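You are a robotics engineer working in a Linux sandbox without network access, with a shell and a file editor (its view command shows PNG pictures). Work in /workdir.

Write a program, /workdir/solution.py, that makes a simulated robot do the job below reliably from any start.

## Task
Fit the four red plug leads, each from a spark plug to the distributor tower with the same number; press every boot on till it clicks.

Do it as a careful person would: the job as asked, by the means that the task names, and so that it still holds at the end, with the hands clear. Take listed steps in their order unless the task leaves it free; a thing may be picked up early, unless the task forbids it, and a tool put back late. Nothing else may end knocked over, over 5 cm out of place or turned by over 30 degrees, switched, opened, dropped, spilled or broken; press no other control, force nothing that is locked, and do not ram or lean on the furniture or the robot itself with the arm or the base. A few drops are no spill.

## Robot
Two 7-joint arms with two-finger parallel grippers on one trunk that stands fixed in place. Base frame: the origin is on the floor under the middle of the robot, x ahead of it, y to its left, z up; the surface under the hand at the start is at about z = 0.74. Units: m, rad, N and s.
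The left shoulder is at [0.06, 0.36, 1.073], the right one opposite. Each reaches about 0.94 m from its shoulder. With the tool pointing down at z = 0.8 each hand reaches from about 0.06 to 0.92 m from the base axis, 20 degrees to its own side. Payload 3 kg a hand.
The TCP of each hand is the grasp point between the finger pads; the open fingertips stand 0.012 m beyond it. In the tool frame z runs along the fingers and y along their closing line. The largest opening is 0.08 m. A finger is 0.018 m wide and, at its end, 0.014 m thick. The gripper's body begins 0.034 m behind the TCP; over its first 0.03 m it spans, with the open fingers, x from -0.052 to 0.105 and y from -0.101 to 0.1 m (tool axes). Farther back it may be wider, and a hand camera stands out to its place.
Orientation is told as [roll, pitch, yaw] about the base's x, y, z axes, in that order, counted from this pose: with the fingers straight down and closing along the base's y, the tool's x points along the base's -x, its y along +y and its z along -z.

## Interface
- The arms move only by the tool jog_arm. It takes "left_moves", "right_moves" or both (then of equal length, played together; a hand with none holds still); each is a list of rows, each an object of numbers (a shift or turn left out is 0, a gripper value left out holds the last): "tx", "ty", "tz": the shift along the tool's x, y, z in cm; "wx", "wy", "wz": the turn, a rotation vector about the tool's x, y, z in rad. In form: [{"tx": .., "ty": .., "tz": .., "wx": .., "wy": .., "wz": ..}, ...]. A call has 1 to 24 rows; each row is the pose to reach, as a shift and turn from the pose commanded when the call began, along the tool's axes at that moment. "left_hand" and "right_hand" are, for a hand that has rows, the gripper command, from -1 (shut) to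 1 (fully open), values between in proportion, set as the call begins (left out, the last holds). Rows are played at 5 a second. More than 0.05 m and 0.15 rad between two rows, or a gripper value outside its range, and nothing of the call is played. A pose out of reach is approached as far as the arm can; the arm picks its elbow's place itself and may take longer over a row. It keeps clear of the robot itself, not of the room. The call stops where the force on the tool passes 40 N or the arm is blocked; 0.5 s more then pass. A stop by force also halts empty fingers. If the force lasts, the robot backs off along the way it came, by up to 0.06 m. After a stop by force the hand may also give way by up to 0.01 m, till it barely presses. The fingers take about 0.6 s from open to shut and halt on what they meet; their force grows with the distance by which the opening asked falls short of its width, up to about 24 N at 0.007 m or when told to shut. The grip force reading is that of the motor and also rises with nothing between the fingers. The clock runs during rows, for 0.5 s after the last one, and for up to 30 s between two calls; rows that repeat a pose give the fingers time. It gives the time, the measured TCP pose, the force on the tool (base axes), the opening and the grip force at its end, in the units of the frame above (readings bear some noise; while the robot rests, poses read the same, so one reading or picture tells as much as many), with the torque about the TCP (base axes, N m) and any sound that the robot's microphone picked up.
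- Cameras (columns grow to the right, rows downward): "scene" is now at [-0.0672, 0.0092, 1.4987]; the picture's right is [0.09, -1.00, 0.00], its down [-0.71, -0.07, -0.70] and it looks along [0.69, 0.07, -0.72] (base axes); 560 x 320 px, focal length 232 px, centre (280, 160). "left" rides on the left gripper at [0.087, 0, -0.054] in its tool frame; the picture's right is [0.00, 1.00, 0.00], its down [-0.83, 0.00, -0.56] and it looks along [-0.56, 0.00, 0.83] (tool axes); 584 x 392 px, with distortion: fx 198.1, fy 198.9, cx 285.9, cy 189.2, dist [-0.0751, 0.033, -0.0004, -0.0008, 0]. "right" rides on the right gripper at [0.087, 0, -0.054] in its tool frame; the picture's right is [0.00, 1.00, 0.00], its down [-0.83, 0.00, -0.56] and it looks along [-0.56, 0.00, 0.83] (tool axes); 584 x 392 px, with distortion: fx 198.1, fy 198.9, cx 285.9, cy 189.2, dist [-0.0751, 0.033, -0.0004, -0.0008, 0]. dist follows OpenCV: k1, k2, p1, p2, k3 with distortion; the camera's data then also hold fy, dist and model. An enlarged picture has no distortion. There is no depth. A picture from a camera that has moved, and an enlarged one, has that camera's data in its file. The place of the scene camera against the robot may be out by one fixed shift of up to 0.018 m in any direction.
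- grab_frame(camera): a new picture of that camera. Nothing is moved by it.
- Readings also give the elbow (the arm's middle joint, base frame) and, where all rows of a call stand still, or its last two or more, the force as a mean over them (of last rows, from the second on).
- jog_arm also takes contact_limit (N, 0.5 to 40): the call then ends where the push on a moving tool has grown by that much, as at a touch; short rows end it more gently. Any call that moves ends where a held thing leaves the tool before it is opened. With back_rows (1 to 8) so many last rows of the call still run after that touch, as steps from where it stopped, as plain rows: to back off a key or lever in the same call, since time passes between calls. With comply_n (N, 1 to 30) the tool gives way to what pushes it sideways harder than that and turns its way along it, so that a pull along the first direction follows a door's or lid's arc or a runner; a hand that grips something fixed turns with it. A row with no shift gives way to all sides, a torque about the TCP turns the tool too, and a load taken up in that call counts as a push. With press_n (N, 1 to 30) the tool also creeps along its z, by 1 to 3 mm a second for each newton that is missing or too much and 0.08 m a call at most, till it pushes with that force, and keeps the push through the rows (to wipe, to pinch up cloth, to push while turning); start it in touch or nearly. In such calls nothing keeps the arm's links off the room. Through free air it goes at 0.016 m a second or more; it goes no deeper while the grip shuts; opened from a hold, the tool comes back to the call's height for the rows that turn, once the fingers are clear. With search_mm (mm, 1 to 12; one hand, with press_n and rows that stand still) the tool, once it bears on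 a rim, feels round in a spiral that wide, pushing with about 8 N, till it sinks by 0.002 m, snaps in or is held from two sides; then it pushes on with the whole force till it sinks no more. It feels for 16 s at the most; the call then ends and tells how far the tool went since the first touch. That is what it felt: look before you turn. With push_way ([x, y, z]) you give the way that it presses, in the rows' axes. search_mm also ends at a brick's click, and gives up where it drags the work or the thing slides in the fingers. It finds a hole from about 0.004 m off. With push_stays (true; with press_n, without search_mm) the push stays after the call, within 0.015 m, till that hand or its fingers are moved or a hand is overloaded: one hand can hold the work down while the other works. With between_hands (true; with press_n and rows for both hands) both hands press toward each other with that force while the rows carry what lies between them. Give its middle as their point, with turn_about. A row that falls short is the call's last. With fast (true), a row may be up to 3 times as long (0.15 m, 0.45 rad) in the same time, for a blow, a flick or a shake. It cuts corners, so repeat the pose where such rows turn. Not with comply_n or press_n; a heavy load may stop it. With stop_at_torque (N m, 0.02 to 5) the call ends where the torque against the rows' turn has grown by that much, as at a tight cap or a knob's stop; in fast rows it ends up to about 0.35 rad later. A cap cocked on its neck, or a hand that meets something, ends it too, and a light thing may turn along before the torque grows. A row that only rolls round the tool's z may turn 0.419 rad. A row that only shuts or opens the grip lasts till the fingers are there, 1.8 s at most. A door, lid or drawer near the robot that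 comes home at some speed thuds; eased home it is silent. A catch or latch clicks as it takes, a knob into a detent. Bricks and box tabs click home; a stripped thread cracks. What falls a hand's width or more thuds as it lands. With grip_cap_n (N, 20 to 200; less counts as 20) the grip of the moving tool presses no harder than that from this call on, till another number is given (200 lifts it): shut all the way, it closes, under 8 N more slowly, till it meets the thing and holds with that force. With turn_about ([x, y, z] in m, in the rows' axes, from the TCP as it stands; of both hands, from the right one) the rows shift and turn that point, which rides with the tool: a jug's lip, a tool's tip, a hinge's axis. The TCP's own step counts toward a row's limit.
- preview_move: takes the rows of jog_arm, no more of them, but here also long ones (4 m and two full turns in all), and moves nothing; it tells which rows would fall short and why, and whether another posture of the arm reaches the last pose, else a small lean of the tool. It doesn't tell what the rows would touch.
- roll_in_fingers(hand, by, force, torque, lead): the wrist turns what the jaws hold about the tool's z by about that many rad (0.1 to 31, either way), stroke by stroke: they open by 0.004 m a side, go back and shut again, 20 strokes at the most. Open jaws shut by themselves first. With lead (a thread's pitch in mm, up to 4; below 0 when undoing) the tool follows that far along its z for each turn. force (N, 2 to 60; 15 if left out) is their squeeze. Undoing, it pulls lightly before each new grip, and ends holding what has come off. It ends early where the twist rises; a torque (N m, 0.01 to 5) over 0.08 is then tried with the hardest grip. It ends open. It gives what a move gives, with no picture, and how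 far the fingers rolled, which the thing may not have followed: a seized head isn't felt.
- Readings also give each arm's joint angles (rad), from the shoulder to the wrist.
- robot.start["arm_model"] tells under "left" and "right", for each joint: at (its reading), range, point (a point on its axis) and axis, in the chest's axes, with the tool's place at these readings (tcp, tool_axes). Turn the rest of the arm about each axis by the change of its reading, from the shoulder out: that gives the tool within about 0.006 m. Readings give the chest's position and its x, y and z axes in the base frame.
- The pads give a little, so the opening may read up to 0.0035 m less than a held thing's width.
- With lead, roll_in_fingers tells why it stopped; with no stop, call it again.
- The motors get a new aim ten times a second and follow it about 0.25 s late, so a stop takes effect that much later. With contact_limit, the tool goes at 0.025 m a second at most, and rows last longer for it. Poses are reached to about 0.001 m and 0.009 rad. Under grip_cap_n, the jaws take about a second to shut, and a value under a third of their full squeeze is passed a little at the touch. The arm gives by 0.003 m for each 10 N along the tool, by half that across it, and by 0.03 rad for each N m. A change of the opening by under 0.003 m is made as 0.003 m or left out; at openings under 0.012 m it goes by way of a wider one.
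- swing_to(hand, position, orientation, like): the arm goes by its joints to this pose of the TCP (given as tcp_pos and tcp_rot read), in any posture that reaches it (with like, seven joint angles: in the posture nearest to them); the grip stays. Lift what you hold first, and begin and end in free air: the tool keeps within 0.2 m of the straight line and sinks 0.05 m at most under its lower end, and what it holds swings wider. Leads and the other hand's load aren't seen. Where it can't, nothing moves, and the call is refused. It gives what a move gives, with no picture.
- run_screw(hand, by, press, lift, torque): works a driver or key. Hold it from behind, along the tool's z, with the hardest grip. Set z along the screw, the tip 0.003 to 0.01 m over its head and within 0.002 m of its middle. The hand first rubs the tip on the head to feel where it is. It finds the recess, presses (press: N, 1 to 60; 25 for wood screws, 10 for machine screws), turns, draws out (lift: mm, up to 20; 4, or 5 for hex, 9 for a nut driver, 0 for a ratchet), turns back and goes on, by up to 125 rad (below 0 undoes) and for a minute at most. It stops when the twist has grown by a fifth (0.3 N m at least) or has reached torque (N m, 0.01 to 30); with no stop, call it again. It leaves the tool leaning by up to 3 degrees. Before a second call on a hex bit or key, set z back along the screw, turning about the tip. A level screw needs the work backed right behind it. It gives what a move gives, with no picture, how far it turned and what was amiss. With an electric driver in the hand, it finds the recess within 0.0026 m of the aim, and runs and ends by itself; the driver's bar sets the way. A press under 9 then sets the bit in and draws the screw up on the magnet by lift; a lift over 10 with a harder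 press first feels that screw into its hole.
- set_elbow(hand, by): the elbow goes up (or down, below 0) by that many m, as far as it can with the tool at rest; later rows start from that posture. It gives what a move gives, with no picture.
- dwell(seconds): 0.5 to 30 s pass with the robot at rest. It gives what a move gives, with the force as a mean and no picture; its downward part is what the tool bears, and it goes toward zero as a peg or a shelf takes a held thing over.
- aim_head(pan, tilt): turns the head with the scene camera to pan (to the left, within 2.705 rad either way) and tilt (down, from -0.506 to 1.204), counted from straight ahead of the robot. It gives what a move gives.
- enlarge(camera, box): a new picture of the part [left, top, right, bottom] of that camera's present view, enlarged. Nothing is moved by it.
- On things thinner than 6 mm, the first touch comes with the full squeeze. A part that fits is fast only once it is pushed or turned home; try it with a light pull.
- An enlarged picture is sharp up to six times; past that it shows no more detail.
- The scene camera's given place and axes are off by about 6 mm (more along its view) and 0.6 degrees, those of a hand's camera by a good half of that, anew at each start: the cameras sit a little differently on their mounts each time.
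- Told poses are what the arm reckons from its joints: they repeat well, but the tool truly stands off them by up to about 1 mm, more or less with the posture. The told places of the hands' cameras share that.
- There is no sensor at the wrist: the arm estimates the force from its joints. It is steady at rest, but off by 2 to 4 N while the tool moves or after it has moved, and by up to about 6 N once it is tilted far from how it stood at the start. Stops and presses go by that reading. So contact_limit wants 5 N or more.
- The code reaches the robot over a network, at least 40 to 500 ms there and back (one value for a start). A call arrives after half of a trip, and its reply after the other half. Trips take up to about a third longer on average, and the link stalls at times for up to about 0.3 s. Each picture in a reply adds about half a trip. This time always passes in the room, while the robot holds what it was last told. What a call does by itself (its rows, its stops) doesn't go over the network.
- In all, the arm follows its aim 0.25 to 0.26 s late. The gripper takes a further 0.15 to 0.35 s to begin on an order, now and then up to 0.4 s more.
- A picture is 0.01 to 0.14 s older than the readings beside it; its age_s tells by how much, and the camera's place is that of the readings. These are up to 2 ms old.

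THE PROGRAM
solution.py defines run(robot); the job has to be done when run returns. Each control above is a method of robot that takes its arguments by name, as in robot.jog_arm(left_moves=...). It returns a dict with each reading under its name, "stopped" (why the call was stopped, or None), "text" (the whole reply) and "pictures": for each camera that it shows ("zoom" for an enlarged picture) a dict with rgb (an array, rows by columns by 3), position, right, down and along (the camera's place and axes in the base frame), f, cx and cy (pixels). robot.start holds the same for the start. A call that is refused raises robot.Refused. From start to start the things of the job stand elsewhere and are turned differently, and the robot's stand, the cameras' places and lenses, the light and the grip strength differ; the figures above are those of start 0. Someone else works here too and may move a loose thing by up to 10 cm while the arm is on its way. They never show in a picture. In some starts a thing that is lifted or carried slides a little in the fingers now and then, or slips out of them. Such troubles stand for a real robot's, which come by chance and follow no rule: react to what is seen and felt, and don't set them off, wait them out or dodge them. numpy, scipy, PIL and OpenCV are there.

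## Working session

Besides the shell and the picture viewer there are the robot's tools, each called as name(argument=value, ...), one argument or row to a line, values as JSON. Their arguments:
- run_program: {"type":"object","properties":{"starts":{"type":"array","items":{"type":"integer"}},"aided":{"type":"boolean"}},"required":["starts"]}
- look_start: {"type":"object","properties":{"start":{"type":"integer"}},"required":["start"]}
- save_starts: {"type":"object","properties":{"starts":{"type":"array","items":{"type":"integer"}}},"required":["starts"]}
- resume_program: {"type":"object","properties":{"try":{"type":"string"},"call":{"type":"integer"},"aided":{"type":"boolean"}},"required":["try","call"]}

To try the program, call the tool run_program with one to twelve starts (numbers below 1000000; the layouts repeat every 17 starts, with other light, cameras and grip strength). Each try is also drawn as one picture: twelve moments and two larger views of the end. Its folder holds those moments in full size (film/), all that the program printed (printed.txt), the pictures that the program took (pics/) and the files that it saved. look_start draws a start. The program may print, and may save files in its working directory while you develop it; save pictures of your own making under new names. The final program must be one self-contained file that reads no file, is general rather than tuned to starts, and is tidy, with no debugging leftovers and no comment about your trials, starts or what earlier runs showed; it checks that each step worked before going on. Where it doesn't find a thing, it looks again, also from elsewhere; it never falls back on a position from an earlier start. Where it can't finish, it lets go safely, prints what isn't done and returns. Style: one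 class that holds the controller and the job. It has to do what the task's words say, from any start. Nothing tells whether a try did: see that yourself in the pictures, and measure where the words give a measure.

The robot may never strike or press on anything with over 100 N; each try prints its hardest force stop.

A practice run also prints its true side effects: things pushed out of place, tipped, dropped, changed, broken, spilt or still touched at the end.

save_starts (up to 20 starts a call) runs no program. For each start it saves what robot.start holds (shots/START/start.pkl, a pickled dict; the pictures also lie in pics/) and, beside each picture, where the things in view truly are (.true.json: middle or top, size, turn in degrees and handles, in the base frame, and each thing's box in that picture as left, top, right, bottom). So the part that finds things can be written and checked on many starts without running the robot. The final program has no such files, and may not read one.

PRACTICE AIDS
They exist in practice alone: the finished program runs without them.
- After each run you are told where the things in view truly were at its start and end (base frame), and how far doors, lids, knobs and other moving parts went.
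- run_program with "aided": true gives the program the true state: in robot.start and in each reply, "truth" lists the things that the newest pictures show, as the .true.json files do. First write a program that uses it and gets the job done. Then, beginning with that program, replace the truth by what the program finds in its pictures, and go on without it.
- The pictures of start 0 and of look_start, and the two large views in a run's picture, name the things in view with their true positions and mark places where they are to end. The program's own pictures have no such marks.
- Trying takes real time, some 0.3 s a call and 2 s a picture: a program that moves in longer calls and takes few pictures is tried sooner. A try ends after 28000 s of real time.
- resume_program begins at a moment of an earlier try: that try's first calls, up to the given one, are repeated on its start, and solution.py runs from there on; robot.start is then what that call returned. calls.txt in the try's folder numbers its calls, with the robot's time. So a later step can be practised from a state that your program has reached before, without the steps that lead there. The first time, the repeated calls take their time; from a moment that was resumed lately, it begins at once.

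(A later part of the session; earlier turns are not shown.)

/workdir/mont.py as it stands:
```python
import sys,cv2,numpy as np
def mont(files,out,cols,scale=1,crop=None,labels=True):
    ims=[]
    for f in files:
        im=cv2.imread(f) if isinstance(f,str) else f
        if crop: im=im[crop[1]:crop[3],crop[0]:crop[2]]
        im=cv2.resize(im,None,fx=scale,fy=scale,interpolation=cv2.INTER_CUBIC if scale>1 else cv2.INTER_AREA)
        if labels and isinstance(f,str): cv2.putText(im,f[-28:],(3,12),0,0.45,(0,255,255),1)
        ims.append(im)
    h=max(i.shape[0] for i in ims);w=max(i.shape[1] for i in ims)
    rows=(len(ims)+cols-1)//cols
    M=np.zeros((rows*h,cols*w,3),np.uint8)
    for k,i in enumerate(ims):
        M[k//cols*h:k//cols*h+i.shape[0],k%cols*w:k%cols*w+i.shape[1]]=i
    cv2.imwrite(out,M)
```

run_program(
  starts=[0],
  aided=true,
)

```text
start 0: the program ran to its end; ended at 7 s after 10 calls; force stops 0; side effects: none; picture: runs/002_start0/film.png
truly, at the start (base frame, m): plug lead middle [0.461, 0.014, 0.745]; lead boot middle [0.436, 0.199, 0.749], turned 8.0 degrees; lead boot middle [0.486, -0.172, 0.749], turned -173.0 degrees; plug lead middle [0.619, 0.106, 0.745]; lead boot middle [0.62, 0.293, 0.749], turned 2.0 degrees; lead boot middle [0.619, -0.081, 0.749], turned 179.0 degrees; plug lead middle [0.547, 0.013, 0.745]; lead boot middle [0.55, 0.2, 0.749], turned 0.0 degrees; lead boot middle [0.544, -0.174, 0.749], turned 178.0 degrees; plug lead middle [0.637, 0.013, 0.749]; lead boot middle [0.633, 0.2, 0.75], turned -169.0 degrees; lead boot middle [0.642, -0.174, 0.749], turned 1.0 degrees; sold label middle [0.808, 0.36, 0.815], turned -90.0 degrees; red tape gun middle [0.602, 0.424, 0.769],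 turned 10.0 degrees; label feeder middle [0.834, 0.36, 0.777], turned -90.0 degrees
truly, at the end (base frame, m): plug lead middle [0.461, 0.014, 0.745]; lead boot middle [0.436, 0.199, 0.749], turned 8.0 degrees; lead boot middle [0.486, -0.172, 0.749], turned -173.0 degrees; plug lead middle [0.619, 0.106, 0.745]; lead boot middle [0.62, 0.293, 0.749], turned 2.0 degrees; lead boot middle [0.619, -0.081, 0.749], turned 179.0 degrees; plug lead middle [0.547, 0.013, 0.745]; lead boot middle [0.55, 0.2, 0.749], turned 0.0 degrees; lead boot middle [0.544, -0.174, 0.749], turned 178.0 degrees; plug lead middle [0.637, 0.013, 0.749]; lead boot middle [0.633, 0.2, 0.75], turned -169.0 degrees; lead boot middle [0.642, -0.174, 0.749], turned 1.0 degrees; caliper pad middle [0.567, -0.495, 0.78], turned -90.0 degrees; caliper pad middle [0.615, -0.495, 0.78], turned -90.0 degrees; pad shim middle [0.665, -0.495, 0.786], turned -90.0 degrees; sold label middle [0.808, 0.36, 0.815], turned -90.0 degrees
514]
right_tcp_rot: [-0.003, 0.215, -0.001]
right_contact_force: [-0.7, 1.2, -0.1]
right_torque: [-0.02, 0.04, 0.06]
right_gripper_width: 0.08
right_grasp_force: 0.1
right_joint angles: [0.377, 1.028, 0.122, 0.485, -0.014, 1.826, 0.45]
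right_elbow: [0.3471, -0.2348, 1.1659]
right hand out of reach, approached as far as the arm can: row 7 (row 7: the arm is stretched; short by 0.02 m and 0.017 rad)
right joints allow a turn about the tool's z of: [1.571, -4.189]
chest position: [0.0, 0.0, 1.0731]
chest axes: [[1.0, 0.0, 0.0001], [0.0, 1.0, 0.0], [-0.0001, 0.0, 1.0]]
head pan, tilt: [0.094, 0.799]
[]
{'position': array([ 0.6547, -0.0465,  1.1236]), 'right': array([ 0.0017,  1.    , -0.0029]), 'down': array([ 9.274e-01, -4.000e-04,  3.741e-01]), 'along': array([ 0.3741, -0.0034, -0.9274]), 'f': 375.2, 'cx': 291.3, 'cy': 293.3, 'age_s': 0.029} (391, 584, 3)
clock: 4.6
left_tcp_pos: [0.5903, 0.2648, 1.1372]
left_tcp_rot: [0.0, 0.0, 0.0]
left_contact_force: [0.0, 0.3, -2.3]
left_torque: [-0.25, 0.0, 0.0]
left_gripper_width: 0.08
left_grasp_force: 0.0
left_joint angles: [0.068, -0.066, 0.108, 1.976, 0.007, 1.232, 0.173]
left_elbow: [0.12, 0.3469, 1.3941]
right_tcp_pos: [0.7, 0.0003, 0.9516]
right_tcp_rot: [0.002, 0.004, -0.004]
right_contact_force: [-0.5, 0.6, -0.6]
right_torque: [0.02, 0.01, 0.06]
right_gripper_width: 0.08
right_grasp_force: 0.0
right_joint angles: [0.428, 0.707, 0.115, 1.339, -0.079, 1.101, 0.555]
right_elbow: [0.3, -0.2402, 1.2601]
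right joints allow a turn about the tool's z of: [1.745, -4.538]
chest position: [0.0, 0.0001, 1.0731]
chest axes: [[1.0, 0.0, 0.0], [0.0, 1.0, -0.0001], [0.0, 0.0001, 1.0]]
head pan, tilt: [0.094, 0.799]
[]
clock: 7.0
left_tcp_pos: [0.5904, 0.2645, 1.1372]
left_tcp_rot: [0.0, 0.0, 0.0]
left_contact_force: [-0.3, 0.5, -2.2]
left_torque: [-0.26, -0.01, -0.06]
left_gripper_width: 0.08
left_grasp_force: 0.1
left_joint angles: [0.068, -0.066, 0.108, 1.976, 0.007, 1.232, 0.173]
left_elbow: [0.12, 0.3469, 1.3941]
right_tcp_pos: [0.5608, -0.1202, 0.8185]
right_tcp_rot: [0.005, -0.007, 0.005]
right_contact_force: [-0.7, 0.4, 0.5]
right_torque: [0.0, 0.06, 0.12]
right_gripper_width: 0.08
right_grasp_force: 0.0
right_joint angles: [0.34, 0.445, 0.099, 2.203, -0.086, 0.489, 0.499]
right_elbow: [0.255, -0.2819, 1.3229]
right joints allow a turn about the tool's z of: [2.269, -4.712]
chest position: [0.0, 0.0, 1.0731]
chest axes: [[1.0, -0.0001, -0.0001], [0.0001, 1.0, 0.0], [0.0001, 0.0, 1.0]]
head pan, tilt: [0.094, 0.799]
[]
```

```bash
cd /workdir; ls -R runs/002_start0; cat runs/002_start0/calls.txt; head -c 5000 runs/002_start0/printed.txt; python3 -c "
from mont import *
import glob
mont(sorted(glob.glob('runs/002_start0/pics/*.png'))[-7:],'v/a.png',3,1)
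"
```

```text
runs/002_start0:
a.pkl
az.pkl
b.pkl
bz.pkl
c.pkl
calls.txt
cz.pkl
film
film.png
pics
printed.txt
scene.pkl
solution.py

runs/002_start0/film:
00_0s.png
01_0s.png
02_0s.png
03_7s.png
04_7s.png
05_7s.png
06_7s.png
07_7s.png
08_7s.png
09_7s.png
10_7s.png
11_7s.png

runs/002_start0/pics:
000_left.json
000_left.png
000_right.json
000_right.png
000_scene.json
000_scene.png
001_zoom.json
001_zoom.png
003_right.json
003_right.png
004_zoom.json
004_zoom.png
006_right.json
006_right.png
007_zoom.json
007_zoom.png
010_right.json
010_right.png
011_zoom.json
011_zoom.png
1 0.1 s enlarge
2 2.5 s jog_arm
3 2.6 s grab_frame
4 2.8 s enlarge
5 4.6 s jog_arm
6 4.8 s grab_frame
7 4.9 s enlarge
8 7.0 s jog_arm
9 7.1 s grab_frame
10 7.3 s enlarge
[{'name': 'plug lead', 'centre': [0.461, 0.014, 0.745], 'corners': [[0.439, 0.177, 0.749], [0.483, -0.15, 0.749], [0.483, -0.15, 0.749], [0.439, 0.177, 0.749]], 'top_z': 0.75}, {'name': 'lead boot', 'centre': [0.436, 0.199, 0.749], 'size': [0.019, 0.019, 0.048], 'yaw': 8.0, 'tilt': 90, 'foot_top_z': [0.74, 0.759]}, {'name': 'lead boot', 'centre': [0.486, -0.172, 0.749], 'size': [0.019, 0.019, 0.048], 'yaw': -173.0, 'tilt': 90, 'foot_top_z': [0.74, 0.759]}, {'name': 'plug lead', 'centre': [0.619, 0.106, 0.745], 'corners': [[0.62, 0.271, 0.749], [0.619, -0.059, 0.749], [0.619, -0.059, 0.749], [0.62, 0.271, 0.749]], 'top_z': 0.75}, {'name': 'lead boot', 'centre': [0.62, 0.293, 0.749], 'size': [0.019, 0.019, 0.048], 'yaw': 2.0, 'tilt': 90, 'foot_top_z': [0.74, 0.759]}, {'name': 'lead boot', 'centre': [0.619, -0.081, 0.749], 'size': [0.019, 0.019, 0.048], 'yaw': 179.0, 'tilt': 90, 'foot_top_z': [0.74, 0.759]}, {'name': 'plug lead', 'centre': [0.547, 0.013, 0.745], 'corners': [[0.549, 0.178, 0.749], [0.545, -0.152, 0.749], [0.545, -0.152, 0.749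], [0.549, 0.178, 0.749]], 'top_z': 0.75}, {'name': 'lead boot', 'centre': [0.55, 0.2, 0.749], 'size': [0.019, 0.019, 0.048], 'yaw': 0.0, 'tilt': 90, 'foot_top_z': [0.74, 0.759]}, {'name': 'lead boot', 'centre': [0.544, -0.174, 0.749], 'size': [0.019, 0.019, 0.048], 'yaw': 178.0, 'tilt': 90, 'foot_top_z': [0.74, 0.759]}, {'name': 'plug lead', 'centre': [0.637, 0.013, 0.749], 'corners': [[0.633, 0.179, 0.751], [0.641, -0.152, 0.749], [0.641, -0.152, 0.749], [0.633, 0.179, 0.751]], 'top_z': 0.752}, {'name': 'lead boot', 'centre': [0.633, 0.2, 0.75], 'size': [0.019, 0.019, 0.048], 'yaw': -169.0, 'tilt': 88, 'foot_top_z': [0.738, 0.762]}, {'name': 'lead boot', 'centre': [0.642, -0.174, 0.749], 'size': [0.019, 0.019, 0.048], 'yaw': 1.0, 'tilt': 90, 'foot_top_z': [0.738, 0.76]}, {'name': 'sold label', 'centre': [0.808, 0.36, 0.815], 'size': [0.076, 0.114, 0.0], 'yaw': -90.0, 'tilt': 0, 'foot_top_z': [0.814, 0.816]}, {'name': 'red tape gun', 'centre': [0.602, 0.424, 0.769], 'size': [0.307, 0.125, 0.058], 'yaw': 10.0, 'tilt': 0, 'foot_top_z': [0.74, 0.798], 'handles': [[0.513, 0.391, 0.769]]}, {'name': 'label feeder', 'centre': [0.834, 0.36, 0.777], 'size': [0.12, 0.118, 0.075], 'yaw': -90.0, 'tilt': 0, 'foot_top_z': [0.74, 0.815]}]
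4.57 times; it has an f, cx and cy of its own dict_keys(['stopped', 'text', '4.57 times; it has an f, cx and cy of its own', 'truth', 'pictures'])
{'position': array([-0.0672,  0.0092,  1.4987]), 'right': array([ 0.0947, -0.9955,  0.    ]), 'down': array([-0.7143, -0.068 , -0.6966]), 'along': array([ 0.6934,  0.066 , -0.7175]), 'f': 1062.4, 'cx': 234.3, 'cy': 274.3, 'age_s': 0.034}
clock: 2.5
left_tcp_pos: [0.5903, 0.2649, 1.1372]
left_tcp_rot: [0.0, 0.0, 0.0]
left_contact_force: [-0.5, 0.2, -2.1]
left_torque: [-0.22, -0.14, 0.07]
left_gripper_width: 0.08
left_grasp_force: 0.0
left_joint angles: [0.066, -0.066, 0.108, 1.976, 0.007, 1.232, 0.173]
left_elbow: [0.12, 0.3469, 1.3941]
right_tcp_pos: [0.7277, -0.0464, 1.0514]
right_tcp_rot: [-0.003, 0.215, -0.001]
right_contact_force: [-0.7, 1.2, -0.1]
right_torque: [-0.02, 0.04, 0.06]
right_gripper_width: 0.08
right_grasp_force: 0.1
right_joint angles: [0.377, 1.028, 0.122, 0.485, -0.014, 1.826, 0.45]
right_elbow: [0.3471, -0.2348, 1.1659]
right hand out of reach, approached as far as the arm can: row 7 (row 7: the arm is stretched; short by 0.02 m and 0.017 rad)
right joints allow a turn about the tool's z of: [1.571, -4.189]
chest position: [0.0, 0.0, 1.0731]
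chest axes: [[1.0, 0.0, 0.0001], [0.0, 1.0, 0.0], [-0.0001, 0.0, 1.0]]
head pan, tilt: [0.094, 0.799]
[]
{'position': array([ 0.6547, -0.0465,  1.1236]), 'right': array([ 0.0017,  1.    , -0.0029]), 'down': array([ 9.274e-01, -4.000e-04,  3.741e-01]), 'along': array([ 0.3741, -0.0034, -0.9274]), 'f': 375.2, 'cx': 291.3, 'cy': 293.3, 'age_s': 0.029} (391, 584, 3)
clock: 4.6
left_tcp_pos: [0.5903, 0.2648, 1.1372]
left_tcp_rot: [0.0, 0.0, 0.0]
left_contact_force: [0.0, 0.3, -2.3]
left_torque: [-0.25, 0.0, 0.0]
left_gripper_width: 0.08
left_grasp_force: 0.0
left_joint angles: [0.068, -0.066, 0.108, 1.976, 0.007, 1.232, 0.173]
left_elbow: [0.12, 0.3469, 1.3941]
right_tcp_pos: [0.7, 0.0003, 0.9516]
right_tcp_rot: [0.002, 0.004, -0.004]
right_contact_force: [-0.5, 0.6, -0.6]
right_torque: [0.02, 0.01, 0.06]
right_gripper_width: 0.08
right_grasp_force: 0.0
right_joint angles: [0.428, 0.707, 0.115, 1.339, -0.079, 1.101, 0.555]
right_elbow: [0.3, -0.2402, 1.2601]
right joints allow a turn about the tool's z of: [1.745, -4.538]
chest position: [0.0, 0.0001, 1.0731]
chest axes: [[1.0, 0.0, 0.0], [0.0, 1.0, -0.0001], [0.0, 0.0001, 1.0]]
head pan, tilt: [0.094, 0.799]
[]
clock: 7.0
left_tcp_pos: [0.5904, 0.2645, 1.1372]
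left_tcp_rot: [0.0, 0.0, 0.0]
left_contact_force: [-0.3, 0.5, -2.2]
left_torque: [-0.26, -0.01, -0.06]
left_gripper_width: 0.08
left_grasp_force: 0.1
left_joint angles: [0.068, -0.066, 0.108, 1.976, 0.007, 1.232, 0.173]
left_elbow: [0.12, 0.3469, 1.
```

View /workdir/v/a.png

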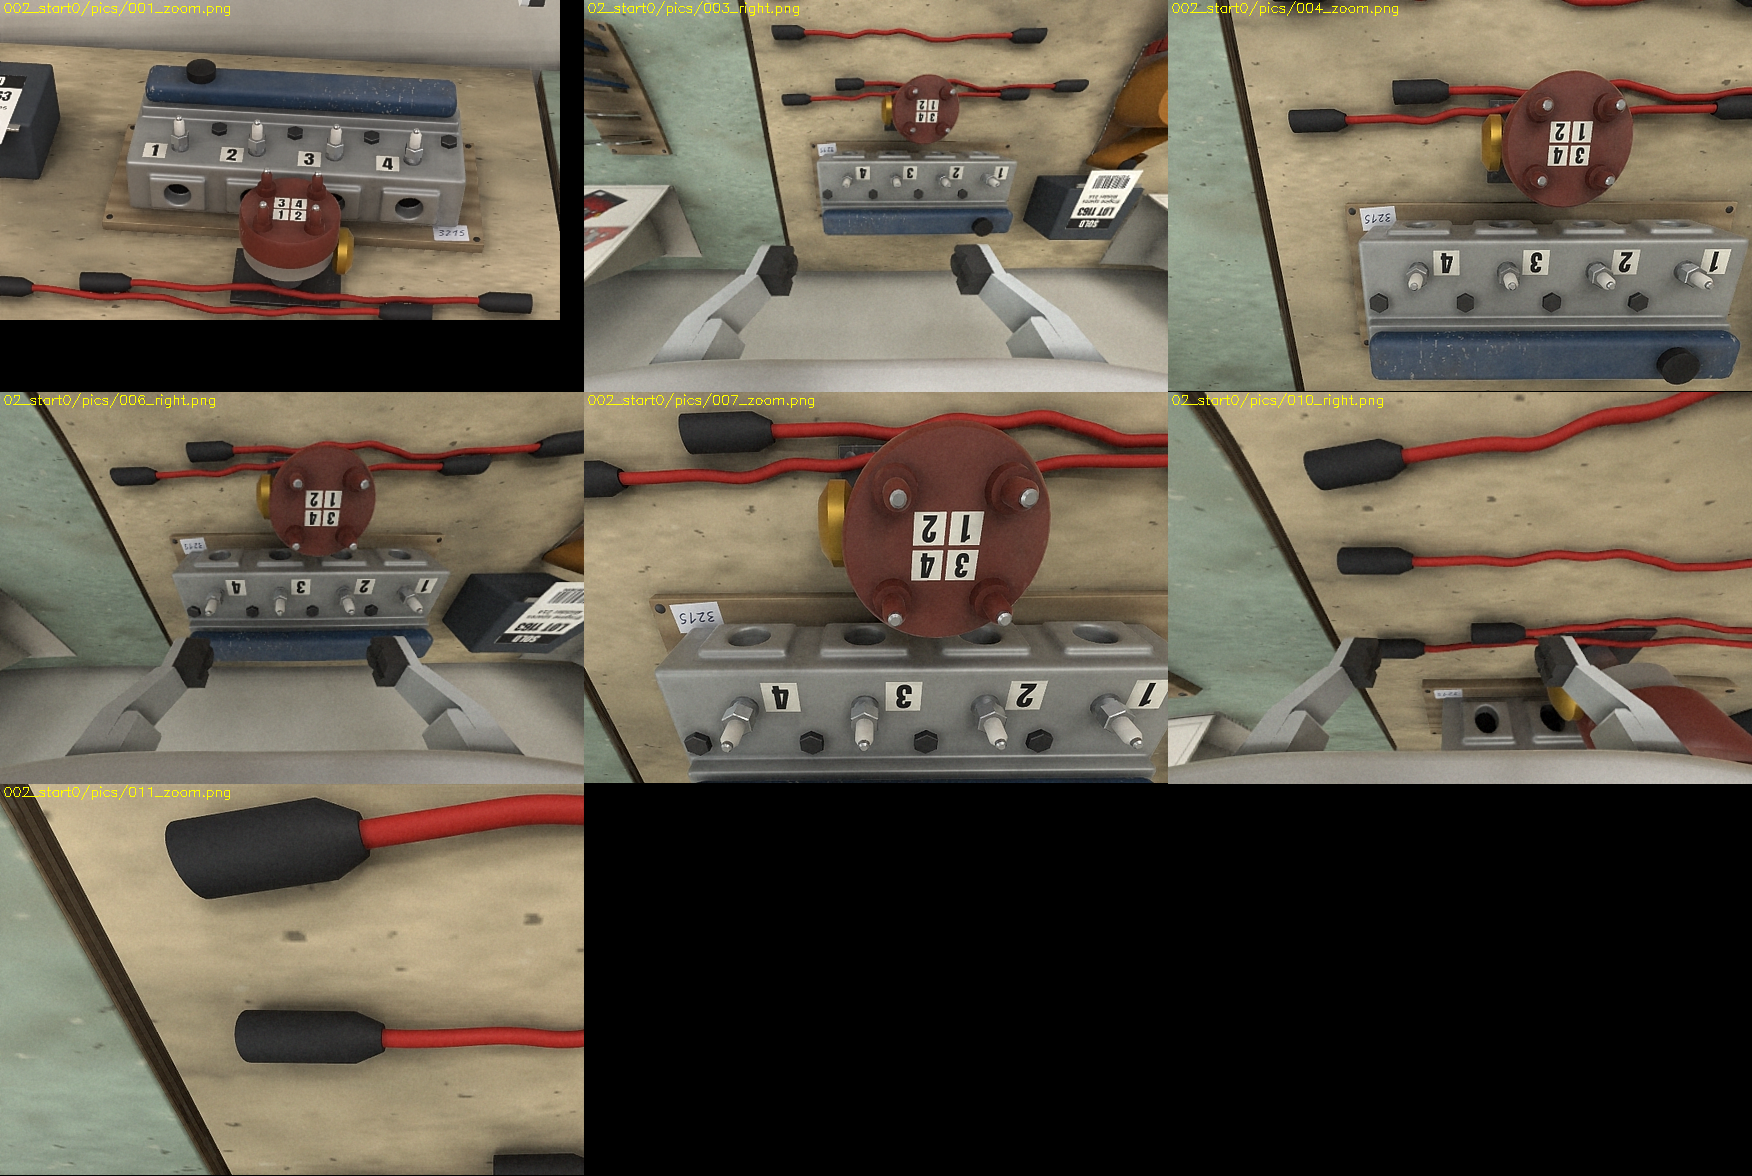

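View /workdir/runs/002_start0/film.png

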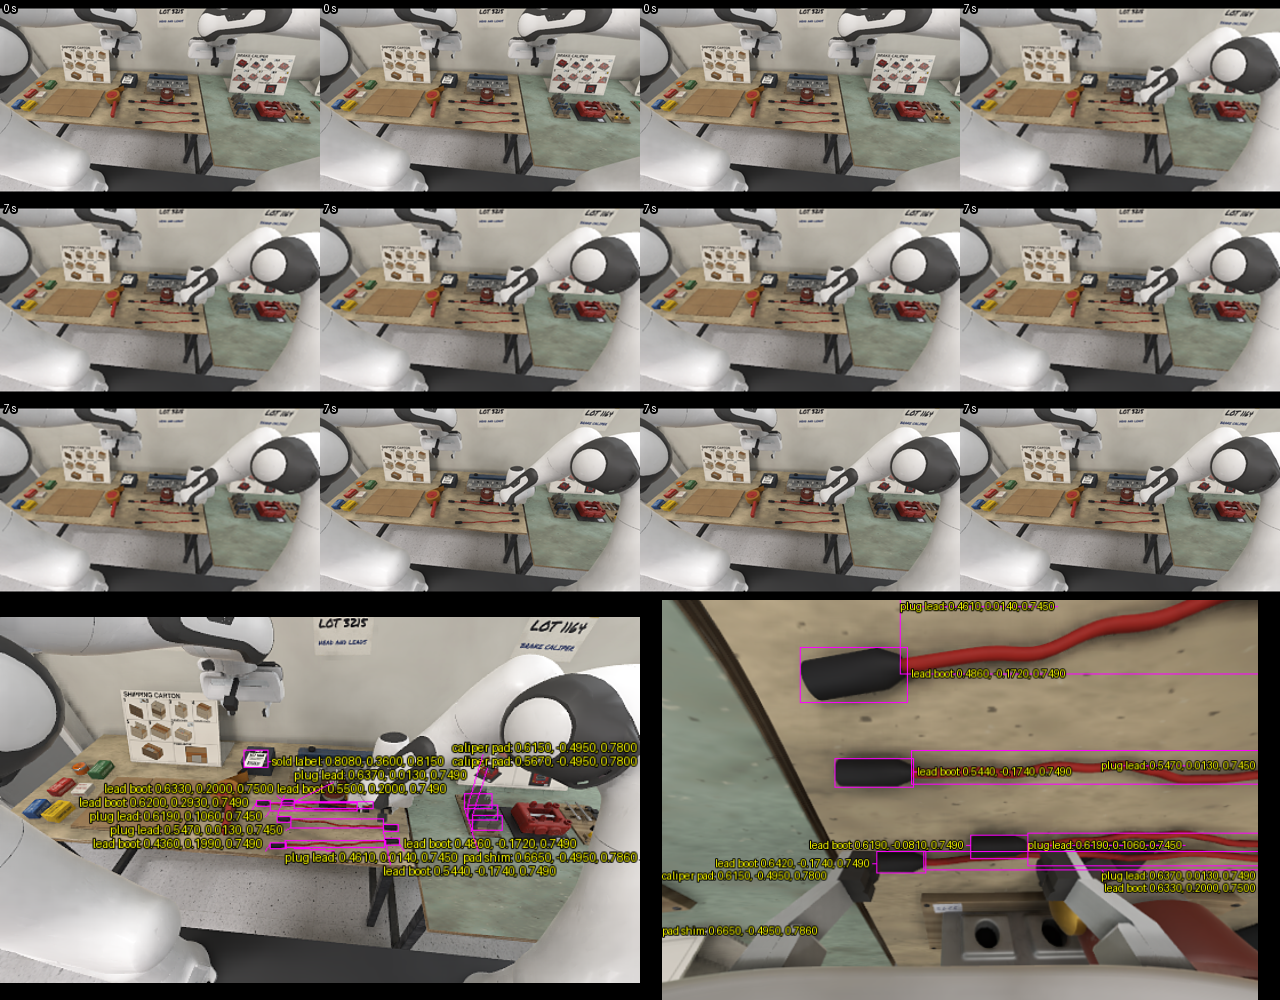

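```bash
cd /workdir; cat > geo.py <<'E'
import numpy as np, pickle, json, cv2
def load(f):
    p=json.load(open(f.replace('.png','.json'))); p={k:(np.array(v) if isinstance(v,list) else v) for k,v in p.items()}
    p['rgb']=cv2.imread(f.replace('.json','.png'))[:,:,::-1].copy(); return p
def ray(p,u,v):
    x=(u-p['cx'])/p['f'];y=(v-p['cy'])/p.get('fy',p['f'])
    if 'dist' in p:
        x,y=cv2.undistortPoints(np.array([[[x,y]]],float),np.eye(3),np.array(p['dist'],float))[0,0]
    d=p['along']+x*p['right']+y*p['down']; return d/np.linalg.norm(d)
def tri(obs):
    A=np.zeros((3,3));b=np.zeros(3)
    for p,u,v in obs:
        d=ray(p,u,v);M=np.eye(3)-np.outer(d,d);A+=M;b+=M@p['position']
    X=np.linalg.solve(A,b)
    return X,[float(np.linalg.norm(np.cross(X-p['position'],ray(p,u,v)))) for p,u,v in obs]
def onz(p,u,v,z):
    d=ray(p,u,v);return p['position']+d*(z-p['position'][2])/d[2]
def proj(p,X):
    d=np.atleast_2d(X)-p['position']; z=d@p['along']; x=d@p['right']/z;y=d@p['down']/z
    if 'dist' in p:
        k1,k2,p1,p2,k3=p['dist'];r=x*x+y*y;s=1+k1*r+k2*r*r+k3*r**3
        x,y=x*s+2*p1*x*y+p2*(r+2*x*x),y*s+p1*(r+2*y*y)+2*p2*x*y
    return np.c_[p['cx']+p['f']*x,p['cy']+p.get('fy',p['f'])*y]
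E
python3 -c "
from geo import *
np.set_printoptions(precision=4,suppress=True)
D='runs/002_start0/pics/'
s=load(D+'001_zoom.png');a=load(D+'004_zoom.png');b=load(D+'007_zoom.png')
T={'t1':((263,205),(1604-1168,104),(1028-584,497-392)),'t2':((315,208),(1547-1168,104),(898-584,498-392)),'t3':((266,170),(1598-1168,180),(1004-584,619-392)),'t4':((318,173),(1541-1168,181),(895-584,620-392)),
'p1':((179,116),(1710-1168,286),(1138-584,744-392)),'p2':((257,121),(1611-1168,287),(1001-584,745-392)),'p3':((336,125),(1513-1168,287),(864-584,746-392)),'p4':((416,130),(1415-1168,287),(726-584,747-392))}
for k,(x,y,z) in T.items(): print(k,tri([(s,*x),(a,*y),(b,*z)]), tri([(a,*y),(b,*z)])[0])
"
cat > solution.py <<'E'
import numpy as np, cv2, pickle
from scipy.spatial.transform import Rotation as Rot
R0=np.diag([-1.,1,-1])
def rotm(rpy): return Rot.from_euler('xyz',rpy).as_matrix()@R0
def proj(p,X):
    d=np.atleast_2d(X)-p['position']; z=d@p['along']; x=d@p['right']/z;y=d@p['down']/z
    if 'dist' in p:
        k1,k2,p1,p2,k3=p['dist'];r=x*x+y*y;s=1+k1*r+k2*r*r+k3*r**3
        x,y=x*s+2*p1*x*y+p2*(r+2*x*x),y*s+p1*(r+2*y*y)+2*p2*x*y
    return np.c_[p['cx']+p['f']*x,p['cy']+p.get('fy',p['f'])*y]
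def run(robot):
    p=robot.start['pictures']['scene']
    u,v=proj(p,[0.75,-0.03,0.82])[0]
    r=robot.enlarge(camera='scene',box=[int(u-56),int(v-32),int(u+56),int(v+32)])
E
```

```text
t1 (array([0.6329, 0.0485, 0.8641]), [0.0019378799807462002, 0.005817538270698278, 0.003949685104716324]) [0.6326 0.0464 0.8671]
t2 (array([0.6328, 0.0064, 0.8658]), [0.0022675692622658302, 0.00047071312545322104, 0.001974389109858269]) [0.633  0.0083 0.8604]
t3 (array([0.6777, 0.0493, 0.8659]), [0.002233808180094389, 0.00485727615106031, 0.003189084882646461]) [0.6785 0.0501 0.8607]
t4 (array([0.6775, 0.006 , 0.8677]), [0.002629161690993562, 0.001089766106202599, 0.002762889948040528]) [0.6795 0.0085 0.8593]
p1 (array([0.7549, 0.1411, 0.8599]), [0.00330546887546105, 0.0005111806987667226, 0.0033913423164775836]) [0.7587 0.1469 0.851 ]
p2 (array([0.754 , 0.066 , 0.8613]), [0.002312962820300883, 0.001372696809258745, 0.0035385160937732264]) [0.7598 0.0708 0.8501]
p3 (array([ 0.754 , -0.008 ,  0.8619]), [0.0038884536940064227, 0.0013299493203109154, 0.004299658345539759]) [ 0.7594 -0.0058  0.851 ]
p4 (array([ 0.7576, -0.0835,  0.8573]), [0.0059356574679513855, 0.0023382802320412984, 0.0038690324032743203]) [ 0.7587 -0.0821  0.8522]
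```

run_program(
  starts=[1,2,3,4,5,6,7,8],
)

```text
start 1: the program ran to its end; ended at 0 s after 1 calls; force stops 0; side effects: none; picture: runs/003_start1/film.png
truly, at the start (base frame, m): plug lead middle [0.501, -0.019, 0.745]; lead boot middle [0.52, 0.167, 0.749], turned -5.0 degrees; lead boot middle [0.482, -0.205, 0.749], turned 173.0 degrees; plug lead middle [0.614, 0.057, 0.745]; lead boot middle [0.643, 0.241, 0.749], turned -5.0 degrees; lead boot middle [0.582, -0.127, 0.749], turned 171.0 degrees; plug lead middle [0.603, -0.039, 0.748]; lead boot middle [0.573, 0.144, 0.749], turned 12.0 degrees; lead boot middle [0.602, -0.226, 0.749], turned 177.0 degrees; plug lead middle [0.667, 0.037, 0.745]; lead boot middle [0.726, 0.215, 0.749], turned -22.0 degrees; lead boot middle [0.627, -0.145, 0.749], turned 170.0 degrees; red tape gun middle [0.652, 0.374, 0.769], turned 10.0 degrees; sold label middle [0.858, 0.31, 0.815], turned -90.0 degrees
truly, at the end (base frame, m): plug lead middle [0.501, -0.019, 0.745]; lead boot middle [0.52, 0.167, 0.749], turned -5.0 degrees; lead boot middle [0.482, -0.205, 0.749], turned 173.0 degrees; plug lead middle [0.614, 0.057, 0.745]; lead boot middle [0.643, 0.241, 0.749], turned -5.0 degrees; lead boot middle [0.582, -0.127, 0.749], turned 171.0 degrees; plug lead middle [0.603, -0.039, 0.748]; lead boot middle [0.573, 0.144, 0.749], turned 12.0 degrees; lead boot middle [0.602, -0.226, 0.749], turned 177.0 degrees; plug lead middle [0.667, 0.037, 0.745]; lead boot middle [0.726, 0.215, 0.749], turned -22.0 degrees; lead boot middle [0.627, -0.145, 0.749], turned 170.0 degrees; red tape gun middle [0.652, 0.374, 0.769], turned 10.0 degrees; sold label middle [0.858, 0.31, 0.815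], turned -90.0 degrees

start 2: the program ran to its end; ended at 0 s after 1 calls; force stops 0; side effects: none; picture: runs/003_start2/film.png
truly, at the start (base frame, m): plug lead middle [0.509, 0.017, 0.745]; lead boot middle [0.533, 0.202, 0.749], turned -7.0 degrees; lead boot middle [0.485, -0.169, 0.749], turned 172.0 degrees; plug lead middle [0.56, -0.052, 0.745]; lead boot middle [0.569, 0.135, 0.749], turned -2.0 degrees; lead boot middle [0.551, -0.239, 0.749], turned 176.0 degrees; plug lead middle [0.611, -0.024, 0.745]; lead boot middle [0.611, 0.163, 0.749], turned 0.0 degrees; lead boot middle [0.611, -0.211, 0.749], turned 179.0 degrees; plug lead middle [0.696, 0.024, 0.749]; lead boot middle [0.711, 0.21, 0.75], turned 176.0 degrees; lead boot middle [0.702, -0.163, 0.749], turned 3.0 degrees; caliper pad middle [0.617, -0.545, 0.78], turned -90.0 degrees; caliper pad middle [0.665, -0.545, 0.78], turned -90.0 degrees; pad shim middle [0.715, -0.545, 0.786], turned -90.0 degrees; pad shim middle [0.757, -0.545, 0.786], turned -90.0 degrees
truly, at the end (base frame, m): plug lead middle [0.509, 0.017, 0.745]; lead boot middle [0.533, 0.202, 0.749], turned -7.0 degrees; lead boot middle [0.485, -0.169, 0.749], turned 172.0 degrees; plug lead middle [0.56, -0.052, 0.745]; lead boot middle [0.569, 0.135, 0.749], turned -2.0 degrees; lead boot middle [0.551, -0.239, 0.749], turned 176.0 degrees; plug lead middle [0.611, -0.024, 0.745]; lead boot middle [0.611, 0.163, 0.749], turned 0.0 degrees; lead boot middle [0.611, -0.211, 0.749], turned 179.0 degrees; plug lead middle [0.696, 0.024, 0.749]; lead boot middle [0.711, 0.21, 0.75], turned 176.0 degrees; lead boot middle [0.702, -0.163, 0.749], turned 3.0 degrees; caliper pad middle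 [0.617, -0.545, 0.78], turned -90.0 degrees; caliper pad middle [0.665, -0.545, 0.78], turned -90.0 degrees; pad shim middle [0.715, -0.545, 0.786], turned -90.0 degrees; pad shim middle [0.757, -0.545, 0.786], turned -90.0 degrees

start 3: the program ran to its end; ended at 0 s after 1 calls; force stops 0; side effects: none; picture: runs/003_start3/film.png
truly, at the start (base frame, m): plug lead middle [0.459, -0.035, 0.745]; lead boot middle [0.435, 0.15, 0.749], turned 8.0 degrees; lead boot middle [0.482, -0.221, 0.749], turned -174.0 degrees; plug lead middle [0.515, -0.058, 0.745]; lead boot middle [0.508, 0.129, 0.749], turned 2.0 degrees; lead boot middle [0.521, -0.245, 0.749], turned -179.0 degrees; plug lead middle [0.561, -0.074, 0.745]; lead boot middle [0.561, 0.113, 0.749], turned 0.0 degrees; lead boot middle [0.561, -0.261, 0.749], turned 179.0 degrees; plug lead middle [0.616, -0.047, 0.745]; lead boot middle [0.619, 0.14, 0.749], turned -1.0 degrees; lead boot middle [0.612, -0.234, 0.749], turned 178.0 degrees; sold label middle [0.808, 0.26, 0.815], turned -90.0 degrees; red tape gun middle [0.602, 0.324, 0.769], turned 10.0 degrees; label feeder middle [0.834, 0.26, 0.777], turned -90.0 degrees
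truly, at the end (base frame, m): plug lead middle [0.459, -0.035, 0.745]; lead boot middle [0.435, 0.15, 0.749], turned 8.0 degrees; lead boot middle [0.482, -0.221, 0.749], turned -174.0 degrees; plug lead middle [0.515, -0.058, 0.745]; lead boot middle [0.508, 0.129, 0.749], turned 2.0 degrees; lead boot middle [0.521, -0.245, 0.749], turned -179.0 degrees; plug lead middle [0.561, -0.074, 0.745]; lead boot middle [0.561, 0.113, 0.749], turned 0.0 degrees; lead boot middle [0.561, -0.261, 0.749], turned 179.0 degrees; plug lead middle [0.616, -0.047, 0.745]; lead boot middle [0.619, 0.14, 0.749], turned -1.0 degrees; lead boot middle [0.612, -0.234, 0.749], turned 178.0 degrees; sold label middle [0.808, 0.26, 0.815], turned -90.0 degrees; red tape gun middle [0.602, 0.324, 0.769], turned 10.0 degrees; label feeder middle [0.834, 0.26, 0.777], turned -90.0 degrees

start 4: the program ran to its end; ended at 0 s after 1 calls; force stops 0; side effects: none; picture: runs/003_start4/film.png
truly, at the start (base frame, m): plug lead middle [0.516, -0.112, 0.745]; lead boot middle [0.524, 0.075, 0.749], turned -2.0 degrees; lead boot middle [0.507, -0.299, 0.749], turned 177.0 degrees; plug lead middle [0.587, -0.05, 0.745]; lead boot middle [0.598, 0.136, 0.749], turned -3.0 degrees; lead boot middle [0.575, -0.237, 0.749], turned 176.0 degrees; plug lead middle [0.695, -0.067, 0.749]; lead boot middle [0.705, 0.119, 0.75], turned 178.0 degrees; lead boot middle [0.698, -0.255, 0.749], turned 1.0 degrees; plug lead middle [0.647, -0.129, 0.745]; lead boot middle [0.657, 0.058, 0.749], turned -3.0 degrees; lead boot middle [0.636, -0.316, 0.749], turned 176.0 degrees; red tape gun middle [0.652, 0.274, 0.769], turned 10.0 degrees; sold label middle [0.858, 0.21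, 0.815], turned -90.0 degrees; label feeder middle [0.884, 0.21, 0.777], turned -90.0 degrees; shipping carton right wall middle [0.633, 0.475, 0.745], turned to 2.0 degrees (shut 90.0, open 0.0)
truly, at the end (base frame, m): plug lead middle [0.516, -0.112, 0.745]; lead boot middle [0.524, 0.075, 0.749], turned -2.0 degrees; lead boot middle [0.507, -0.299, 0.749], turned 177.0 degrees; plug lead middle [0.587, -0.05, 0.745]; lead boot middle [0.598, 0.136, 0.749], turned -3.0 degrees; lead boot middle [0.575, -0.237, 0.749], turned 176.0 degrees; plug lead middle [0.695, -0.067, 0.749]; lead boot middle [0.705, 0.119, 0.75], turned 178.0 degrees; lead boot middle [0.698, -0.255, 0.749], turned 1.0 degrees; plug lead middle [0.647, -0.129, 0.745]; lead boot middle [0.657, 0.058, 0.749], turned -3.0 degrees; lead boot middle [0.636, -0.316, 0.749], turned 176.0 degrees; red tape gun middle [0.652, 0.274, 0.769], turned 10.0 degrees; sold label middle [0.858, 0.21, 0.815], turned -90.0 degrees; label feeder middle [0.884, 0.21, 0.777], turned -90.0 degrees; shipping carton right wall middle [0.633, 0.475, 0.745], turned to 2.0 degrees (shut 90.0, open 0.0)
truly, parts that move: shipping carton right wall turns from 90 (shut) to 0 (open) degrees: 2 at the start, 2 to 2 on the way, 2 at the end

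start 5: the program ran to its end; ended at 0 s after 1 calls; force stops 0; side effects: none; picture: runs/003_start5/film.png
truly, at the start (base frame, m): plug lead middle [0.533, -0.005, 0.745]; lead boot middle [0.534, 0.182, 0.749], turned 0.0 degrees; lead boot middle [0.531, -0.192, 0.749], turned 179.0 degrees; plug lead middle [0.574, -0.012, 0.745]; lead boot middle [0.574, 0.175, 0.749], turned 0.0 degrees; lead boot middle [0.574, -0.199, 0.749], turned 179.0 degrees; plug lead middle [0.611, -0.024, 0.745]; lead boot middle [0.611, 0.163, 0.749], turned 0.0 degrees; lead boot middle [0.611, -0.211, 0.749], turned 179.0 degrees; plug lead middle [0.662, 0.014, 0.745]; lead boot middle [0.69, 0.199, 0.749], turned -12.0 degrees; lead boot middle [0.65, -0.172, 0.749], turned 178.0 degrees; sold label middle [0.858, 0.31, 0.815], turned -90.0 degrees; red tape gun middle [0.652, 0.374, 0.769], turned 10.0 degrees; label feeder middle [0.884, 0.31, 0.777], turned -90.0 degrees; caliper pad middle [0.617, -0.545, 0.78], turned -90.0 degrees
truly, at the end (base frame, m): plug lead middle [0.533, -0.005, 0.745]; lead boot middle [0.534, 0.182, 0.749], turned 0.0 degrees; lead boot middle [0.531, -0.192, 0.749], turned 179.0 degrees; plug lead middle [0.574, -0.012, 0.745]; lead boot middle [0.574, 0.175, 0.749], turned 0.0 degrees; lead boot middle [0.574, -0.199, 0.749], turned 179.0 degrees; plug lead middle [0.611, -0.024, 0.745]; lead boot middle [0.611, 0.163, 0.749], turned 0.0 degrees; lead boot middle [0.611, -0.211, 0.749], turned 179.0 degrees; plug lead middle [0.662, 0.014, 0.745]; lead boot middle [0.69, 0.199, 0.749], turned -12.0 degrees; lead boot middle [0.65, -0.172, 0.749], turned 178.0 degrees; sold label middle [0.858, 0.31,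 0.815], turned -90.0 degrees; red tape gun middle [0.652, 0.374, 0.769], turned 10.0 degrees; label feeder middle [0.884, 0.31, 0.777], turned -90.0 degrees; caliper pad middle [0.617, -0.545, 0.78], turned -90.0 degrees

start 6: the program ran to its end; ended at 0 s after 1 calls; force stops 0; side effects: none; picture: runs/003_start6/film.png
truly, at the start (base frame, m): plug lead middle [0.449, 0.073, 0.745]; lead boot middle [0.434, 0.259, 0.749], turned 5.0 degrees; lead boot middle [0.463, -0.114, 0.749], turned -176.0 degrees; plug lead middle [0.577, 0.143, 0.745]; lead boot middle [0.516, 0.32, 0.749], turned 19.0 degrees; lead boot middle [0.638, -0.034, 0.749], turned -163.0 degrees; plug lead middle [0.557, 0.066, 0.745]; lead boot middle [0.56, 0.253, 0.75], turned -30.0 degrees; lead boot middle [0.558, -0.121, 0.749], turned -180.0 degrees; plug lead middle [0.671, 0.153, 0.75]; lead boot middle [0.645, 0.338, 0.75], turned 6.0 degrees; lead boot middle [0.67, -0.033, 0.75], turned 179.0 degrees; red tape gun middle [0.602, 0.474, 0.769], turned 10.0 degrees; sold label middle [0.808, 0.41, 0.815], turned -90.0 degrees; label feeder middle [0.834, 0.41, 0.777], turned -90.0 degrees; pad shim middle [0.665, -0.445, 0.786], turned -90.0 degrees
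truly, at the end (base frame, m): plug lead middle [0.449, 0.073, 0.745]; lead boot middle [0.434, 0.259, 0.749], turned 5.0 degrees; lead boot middle [0.463, -0.114, 0.749], turned -176.0 degrees; plug lead middle [0.577, 0.143, 0.745]; lead boot middle [0.516, 0.32, 0.749], turned 19.0 degrees; lead boot middle [0.638, -0.034, 0.749], turned -163.0 degrees; plug lead middle [0.557, 0.066, 0.745]; lead boot middle [0.56, 0.253, 0.75], turned -30.0 degrees; lead boot middle [0.558, -0.121, 0.749], turned -180.0 degrees; plug lead middle [0.671, 0.153, 0.75]; lead boot middle [0.645, 0.338, 0.75], turned 6.0 degrees; lead boot middle [0.67, -0.033, 0.75], turned 179.0 degrees; red tape gun middle [0.602, 0.474, 0.769], turned 10.0 degrees; sold label middle [0.808, 0.41, 0.815], turned -90.0 degrees; label feeder middle [0.834, 0.41, 0.777], turned -90.0 degrees; pad shim middle [0.665, -0.445, 0.786], turned -90.0 degrees

start 7: the program ran to its end; ended at 0 s after 1 calls; force stops 0; side effects: none; picture: runs/003_start7/film.png
truly, at the start (base frame, m): plug lead middle [0.462, -0.001, 0.745]; lead boot middle [0.44, 0.184, 0.749], turned 7.0 degrees; lead boot middle [0.484, -0.187, 0.749], turned -174.0 degrees; plug lead middle [0.509, 0.066, 0.745]; lead boot middle [0.513, 0.253, 0.749], turned -1.0 degrees; lead boot middle [0.505, -0.121, 0.749], turned 178.0 degrees; plug lead middle [0.602, 0.024, 0.745]; lead boot middle [0.557, 0.205, 0.749], turned 11.0 degrees; lead boot middle [0.661, -0.154, 0.749], turned -161.0 degrees; plug lead middle [0.614, 0.078, 0.748]; lead boot middle [0.617, 0.265, 0.749], turned 0.0 degrees; lead boot middle [0.589, -0.107, 0.749], turned 171.0 degrees; sold label middle [0.808, 0.36, 0.815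], turned -90.0 degrees; red tape gun middle [0.602, 0.424, 0.769], turned 10.0 degrees; label feeder middle [0.834, 0.36, 0.777], turned -90.0 degrees
truly, at the end (base frame, m): plug lead middle [0.462, -0.001, 0.745]; lead boot middle [0.44, 0.184, 0.749], turned 7.0 degrees; lead boot middle [0.484, -0.187, 0.749], turned -174.0 degrees; plug lead middle [0.509, 0.066, 0.745]; lead boot middle [0.513, 0.253, 0.749], turned -1.0 degrees; lead boot middle [0.505, -0.121, 0.749], turned 178.0 degrees; plug lead middle [0.602, 0.024, 0.745]; lead boot middle [0.557, 0.205, 0.749], turned 11.0 degrees; lead boot middle [0.661, -0.154, 0.749], turned -161.0 degrees; plug lead middle [0.614, 0.078, 0.748]; lead boot middle [0.617, 0.265, 0.749], turned 0.0 degrees; lead boot middle [0.589, -0.107, 0.749], turned 171.0 degrees; sold label middle [0.808, 0.36, 0.815], turned -90.0 degrees; red tape gun middle [0.602, 0.424, 0.769], turned 10.0 degrees; label feeder middle [0.834, 0.36, 0.777], turned -90.0 degrees

start 8: the program ran to its end; ended at 0 s after 1 calls; force stops 0; side effects: none; picture: runs/003_start8/film.png
truly, at the start (base frame, m): plug lead middle [0.498, 0.038, 0.745]; lead boot middle [0.5, 0.225, 0.749], turned 0.0 degrees; lead boot middle [0.496, -0.149, 0.749], turned 178.0 degrees; plug lead middle [0.553, 0.012, 0.745]; lead boot middle [0.541, 0.198, 0.749], turned 4.0 degrees; lead boot middle [0.565, -0.175, 0.749], turned -177.0 degrees; plug lead middle [0.602, -0.059, 0.745]; lead boot middle [0.606, 0.128, 0.749], turned -1.0 degrees; lead boot middle [0.597, -0.246, 0.749], turned 178.0 degrees; plug lead middle [0.695, -0.015, 0.751]; lead boot middle [0.723, 0.17, 0.749], turned 171.0 degrees; lead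 boot middle [0.69, -0.202, 0.75], turned -1.0 degrees; red tape gun middle [0.652, 0.374, 0.769], turned 10.0 degrees; sold label middle [0.858, 0.31, 0.815], turned -90.0 degrees; label feeder middle [0.884, 0.31, 0.777], turned -90.0 degrees; caliper pad middle [0.617, -0.545, 0.78], turned -90.0 degrees
truly, at the end (base frame, m): plug lead middle [0.498, 0.038, 0.745]; lead boot middle [0.5, 0.225, 0.749], turned 0.0 degrees; lead boot middle [0.496, -0.149, 0.749], turned 178.0 degrees; plug lead middle [0.553, 0.012, 0.745]; lead boot middle [0.541, 0.198, 0.749], turned 4.0 degrees; lead boot middle [0.565, -0.175, 0.749], turned -177.0 degrees; plug lead middle [0.602, -0.059, 0.745]; lead boot middle [0.606, 0.128, 0.749], turned -1.0 degrees; lead boot middle [0.597, -0.246, 0.749], turned 178.0 degrees; plug lead middle [0.695, -0.015, 0.751]; lead boot middle [0.723, 0.17, 0.749], turned 171.0 degrees; lead boot middle [0.69, -0.202, 0.75], turned -1.0 degrees; red tape gun middle [0.652, 0.374, 0.769], turned 10.0 degrees; sold label middle [0.858, 0.31, 0.815], turned -90.0 degrees; label feeder middle [0.884, 0.31, 0.777], turned -90.0 degrees; caliper pad middle [0.617, -0.545, 0.78], turned -90.0 degrees
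```

```bash
cd /workdir; python3 -c "
from mont import *
import glob
mont(sorted(glob.glob('runs/003_start*/pics/001_zoom.png')),'v/a.png',3,1)
"
```

```text
(no output)
```

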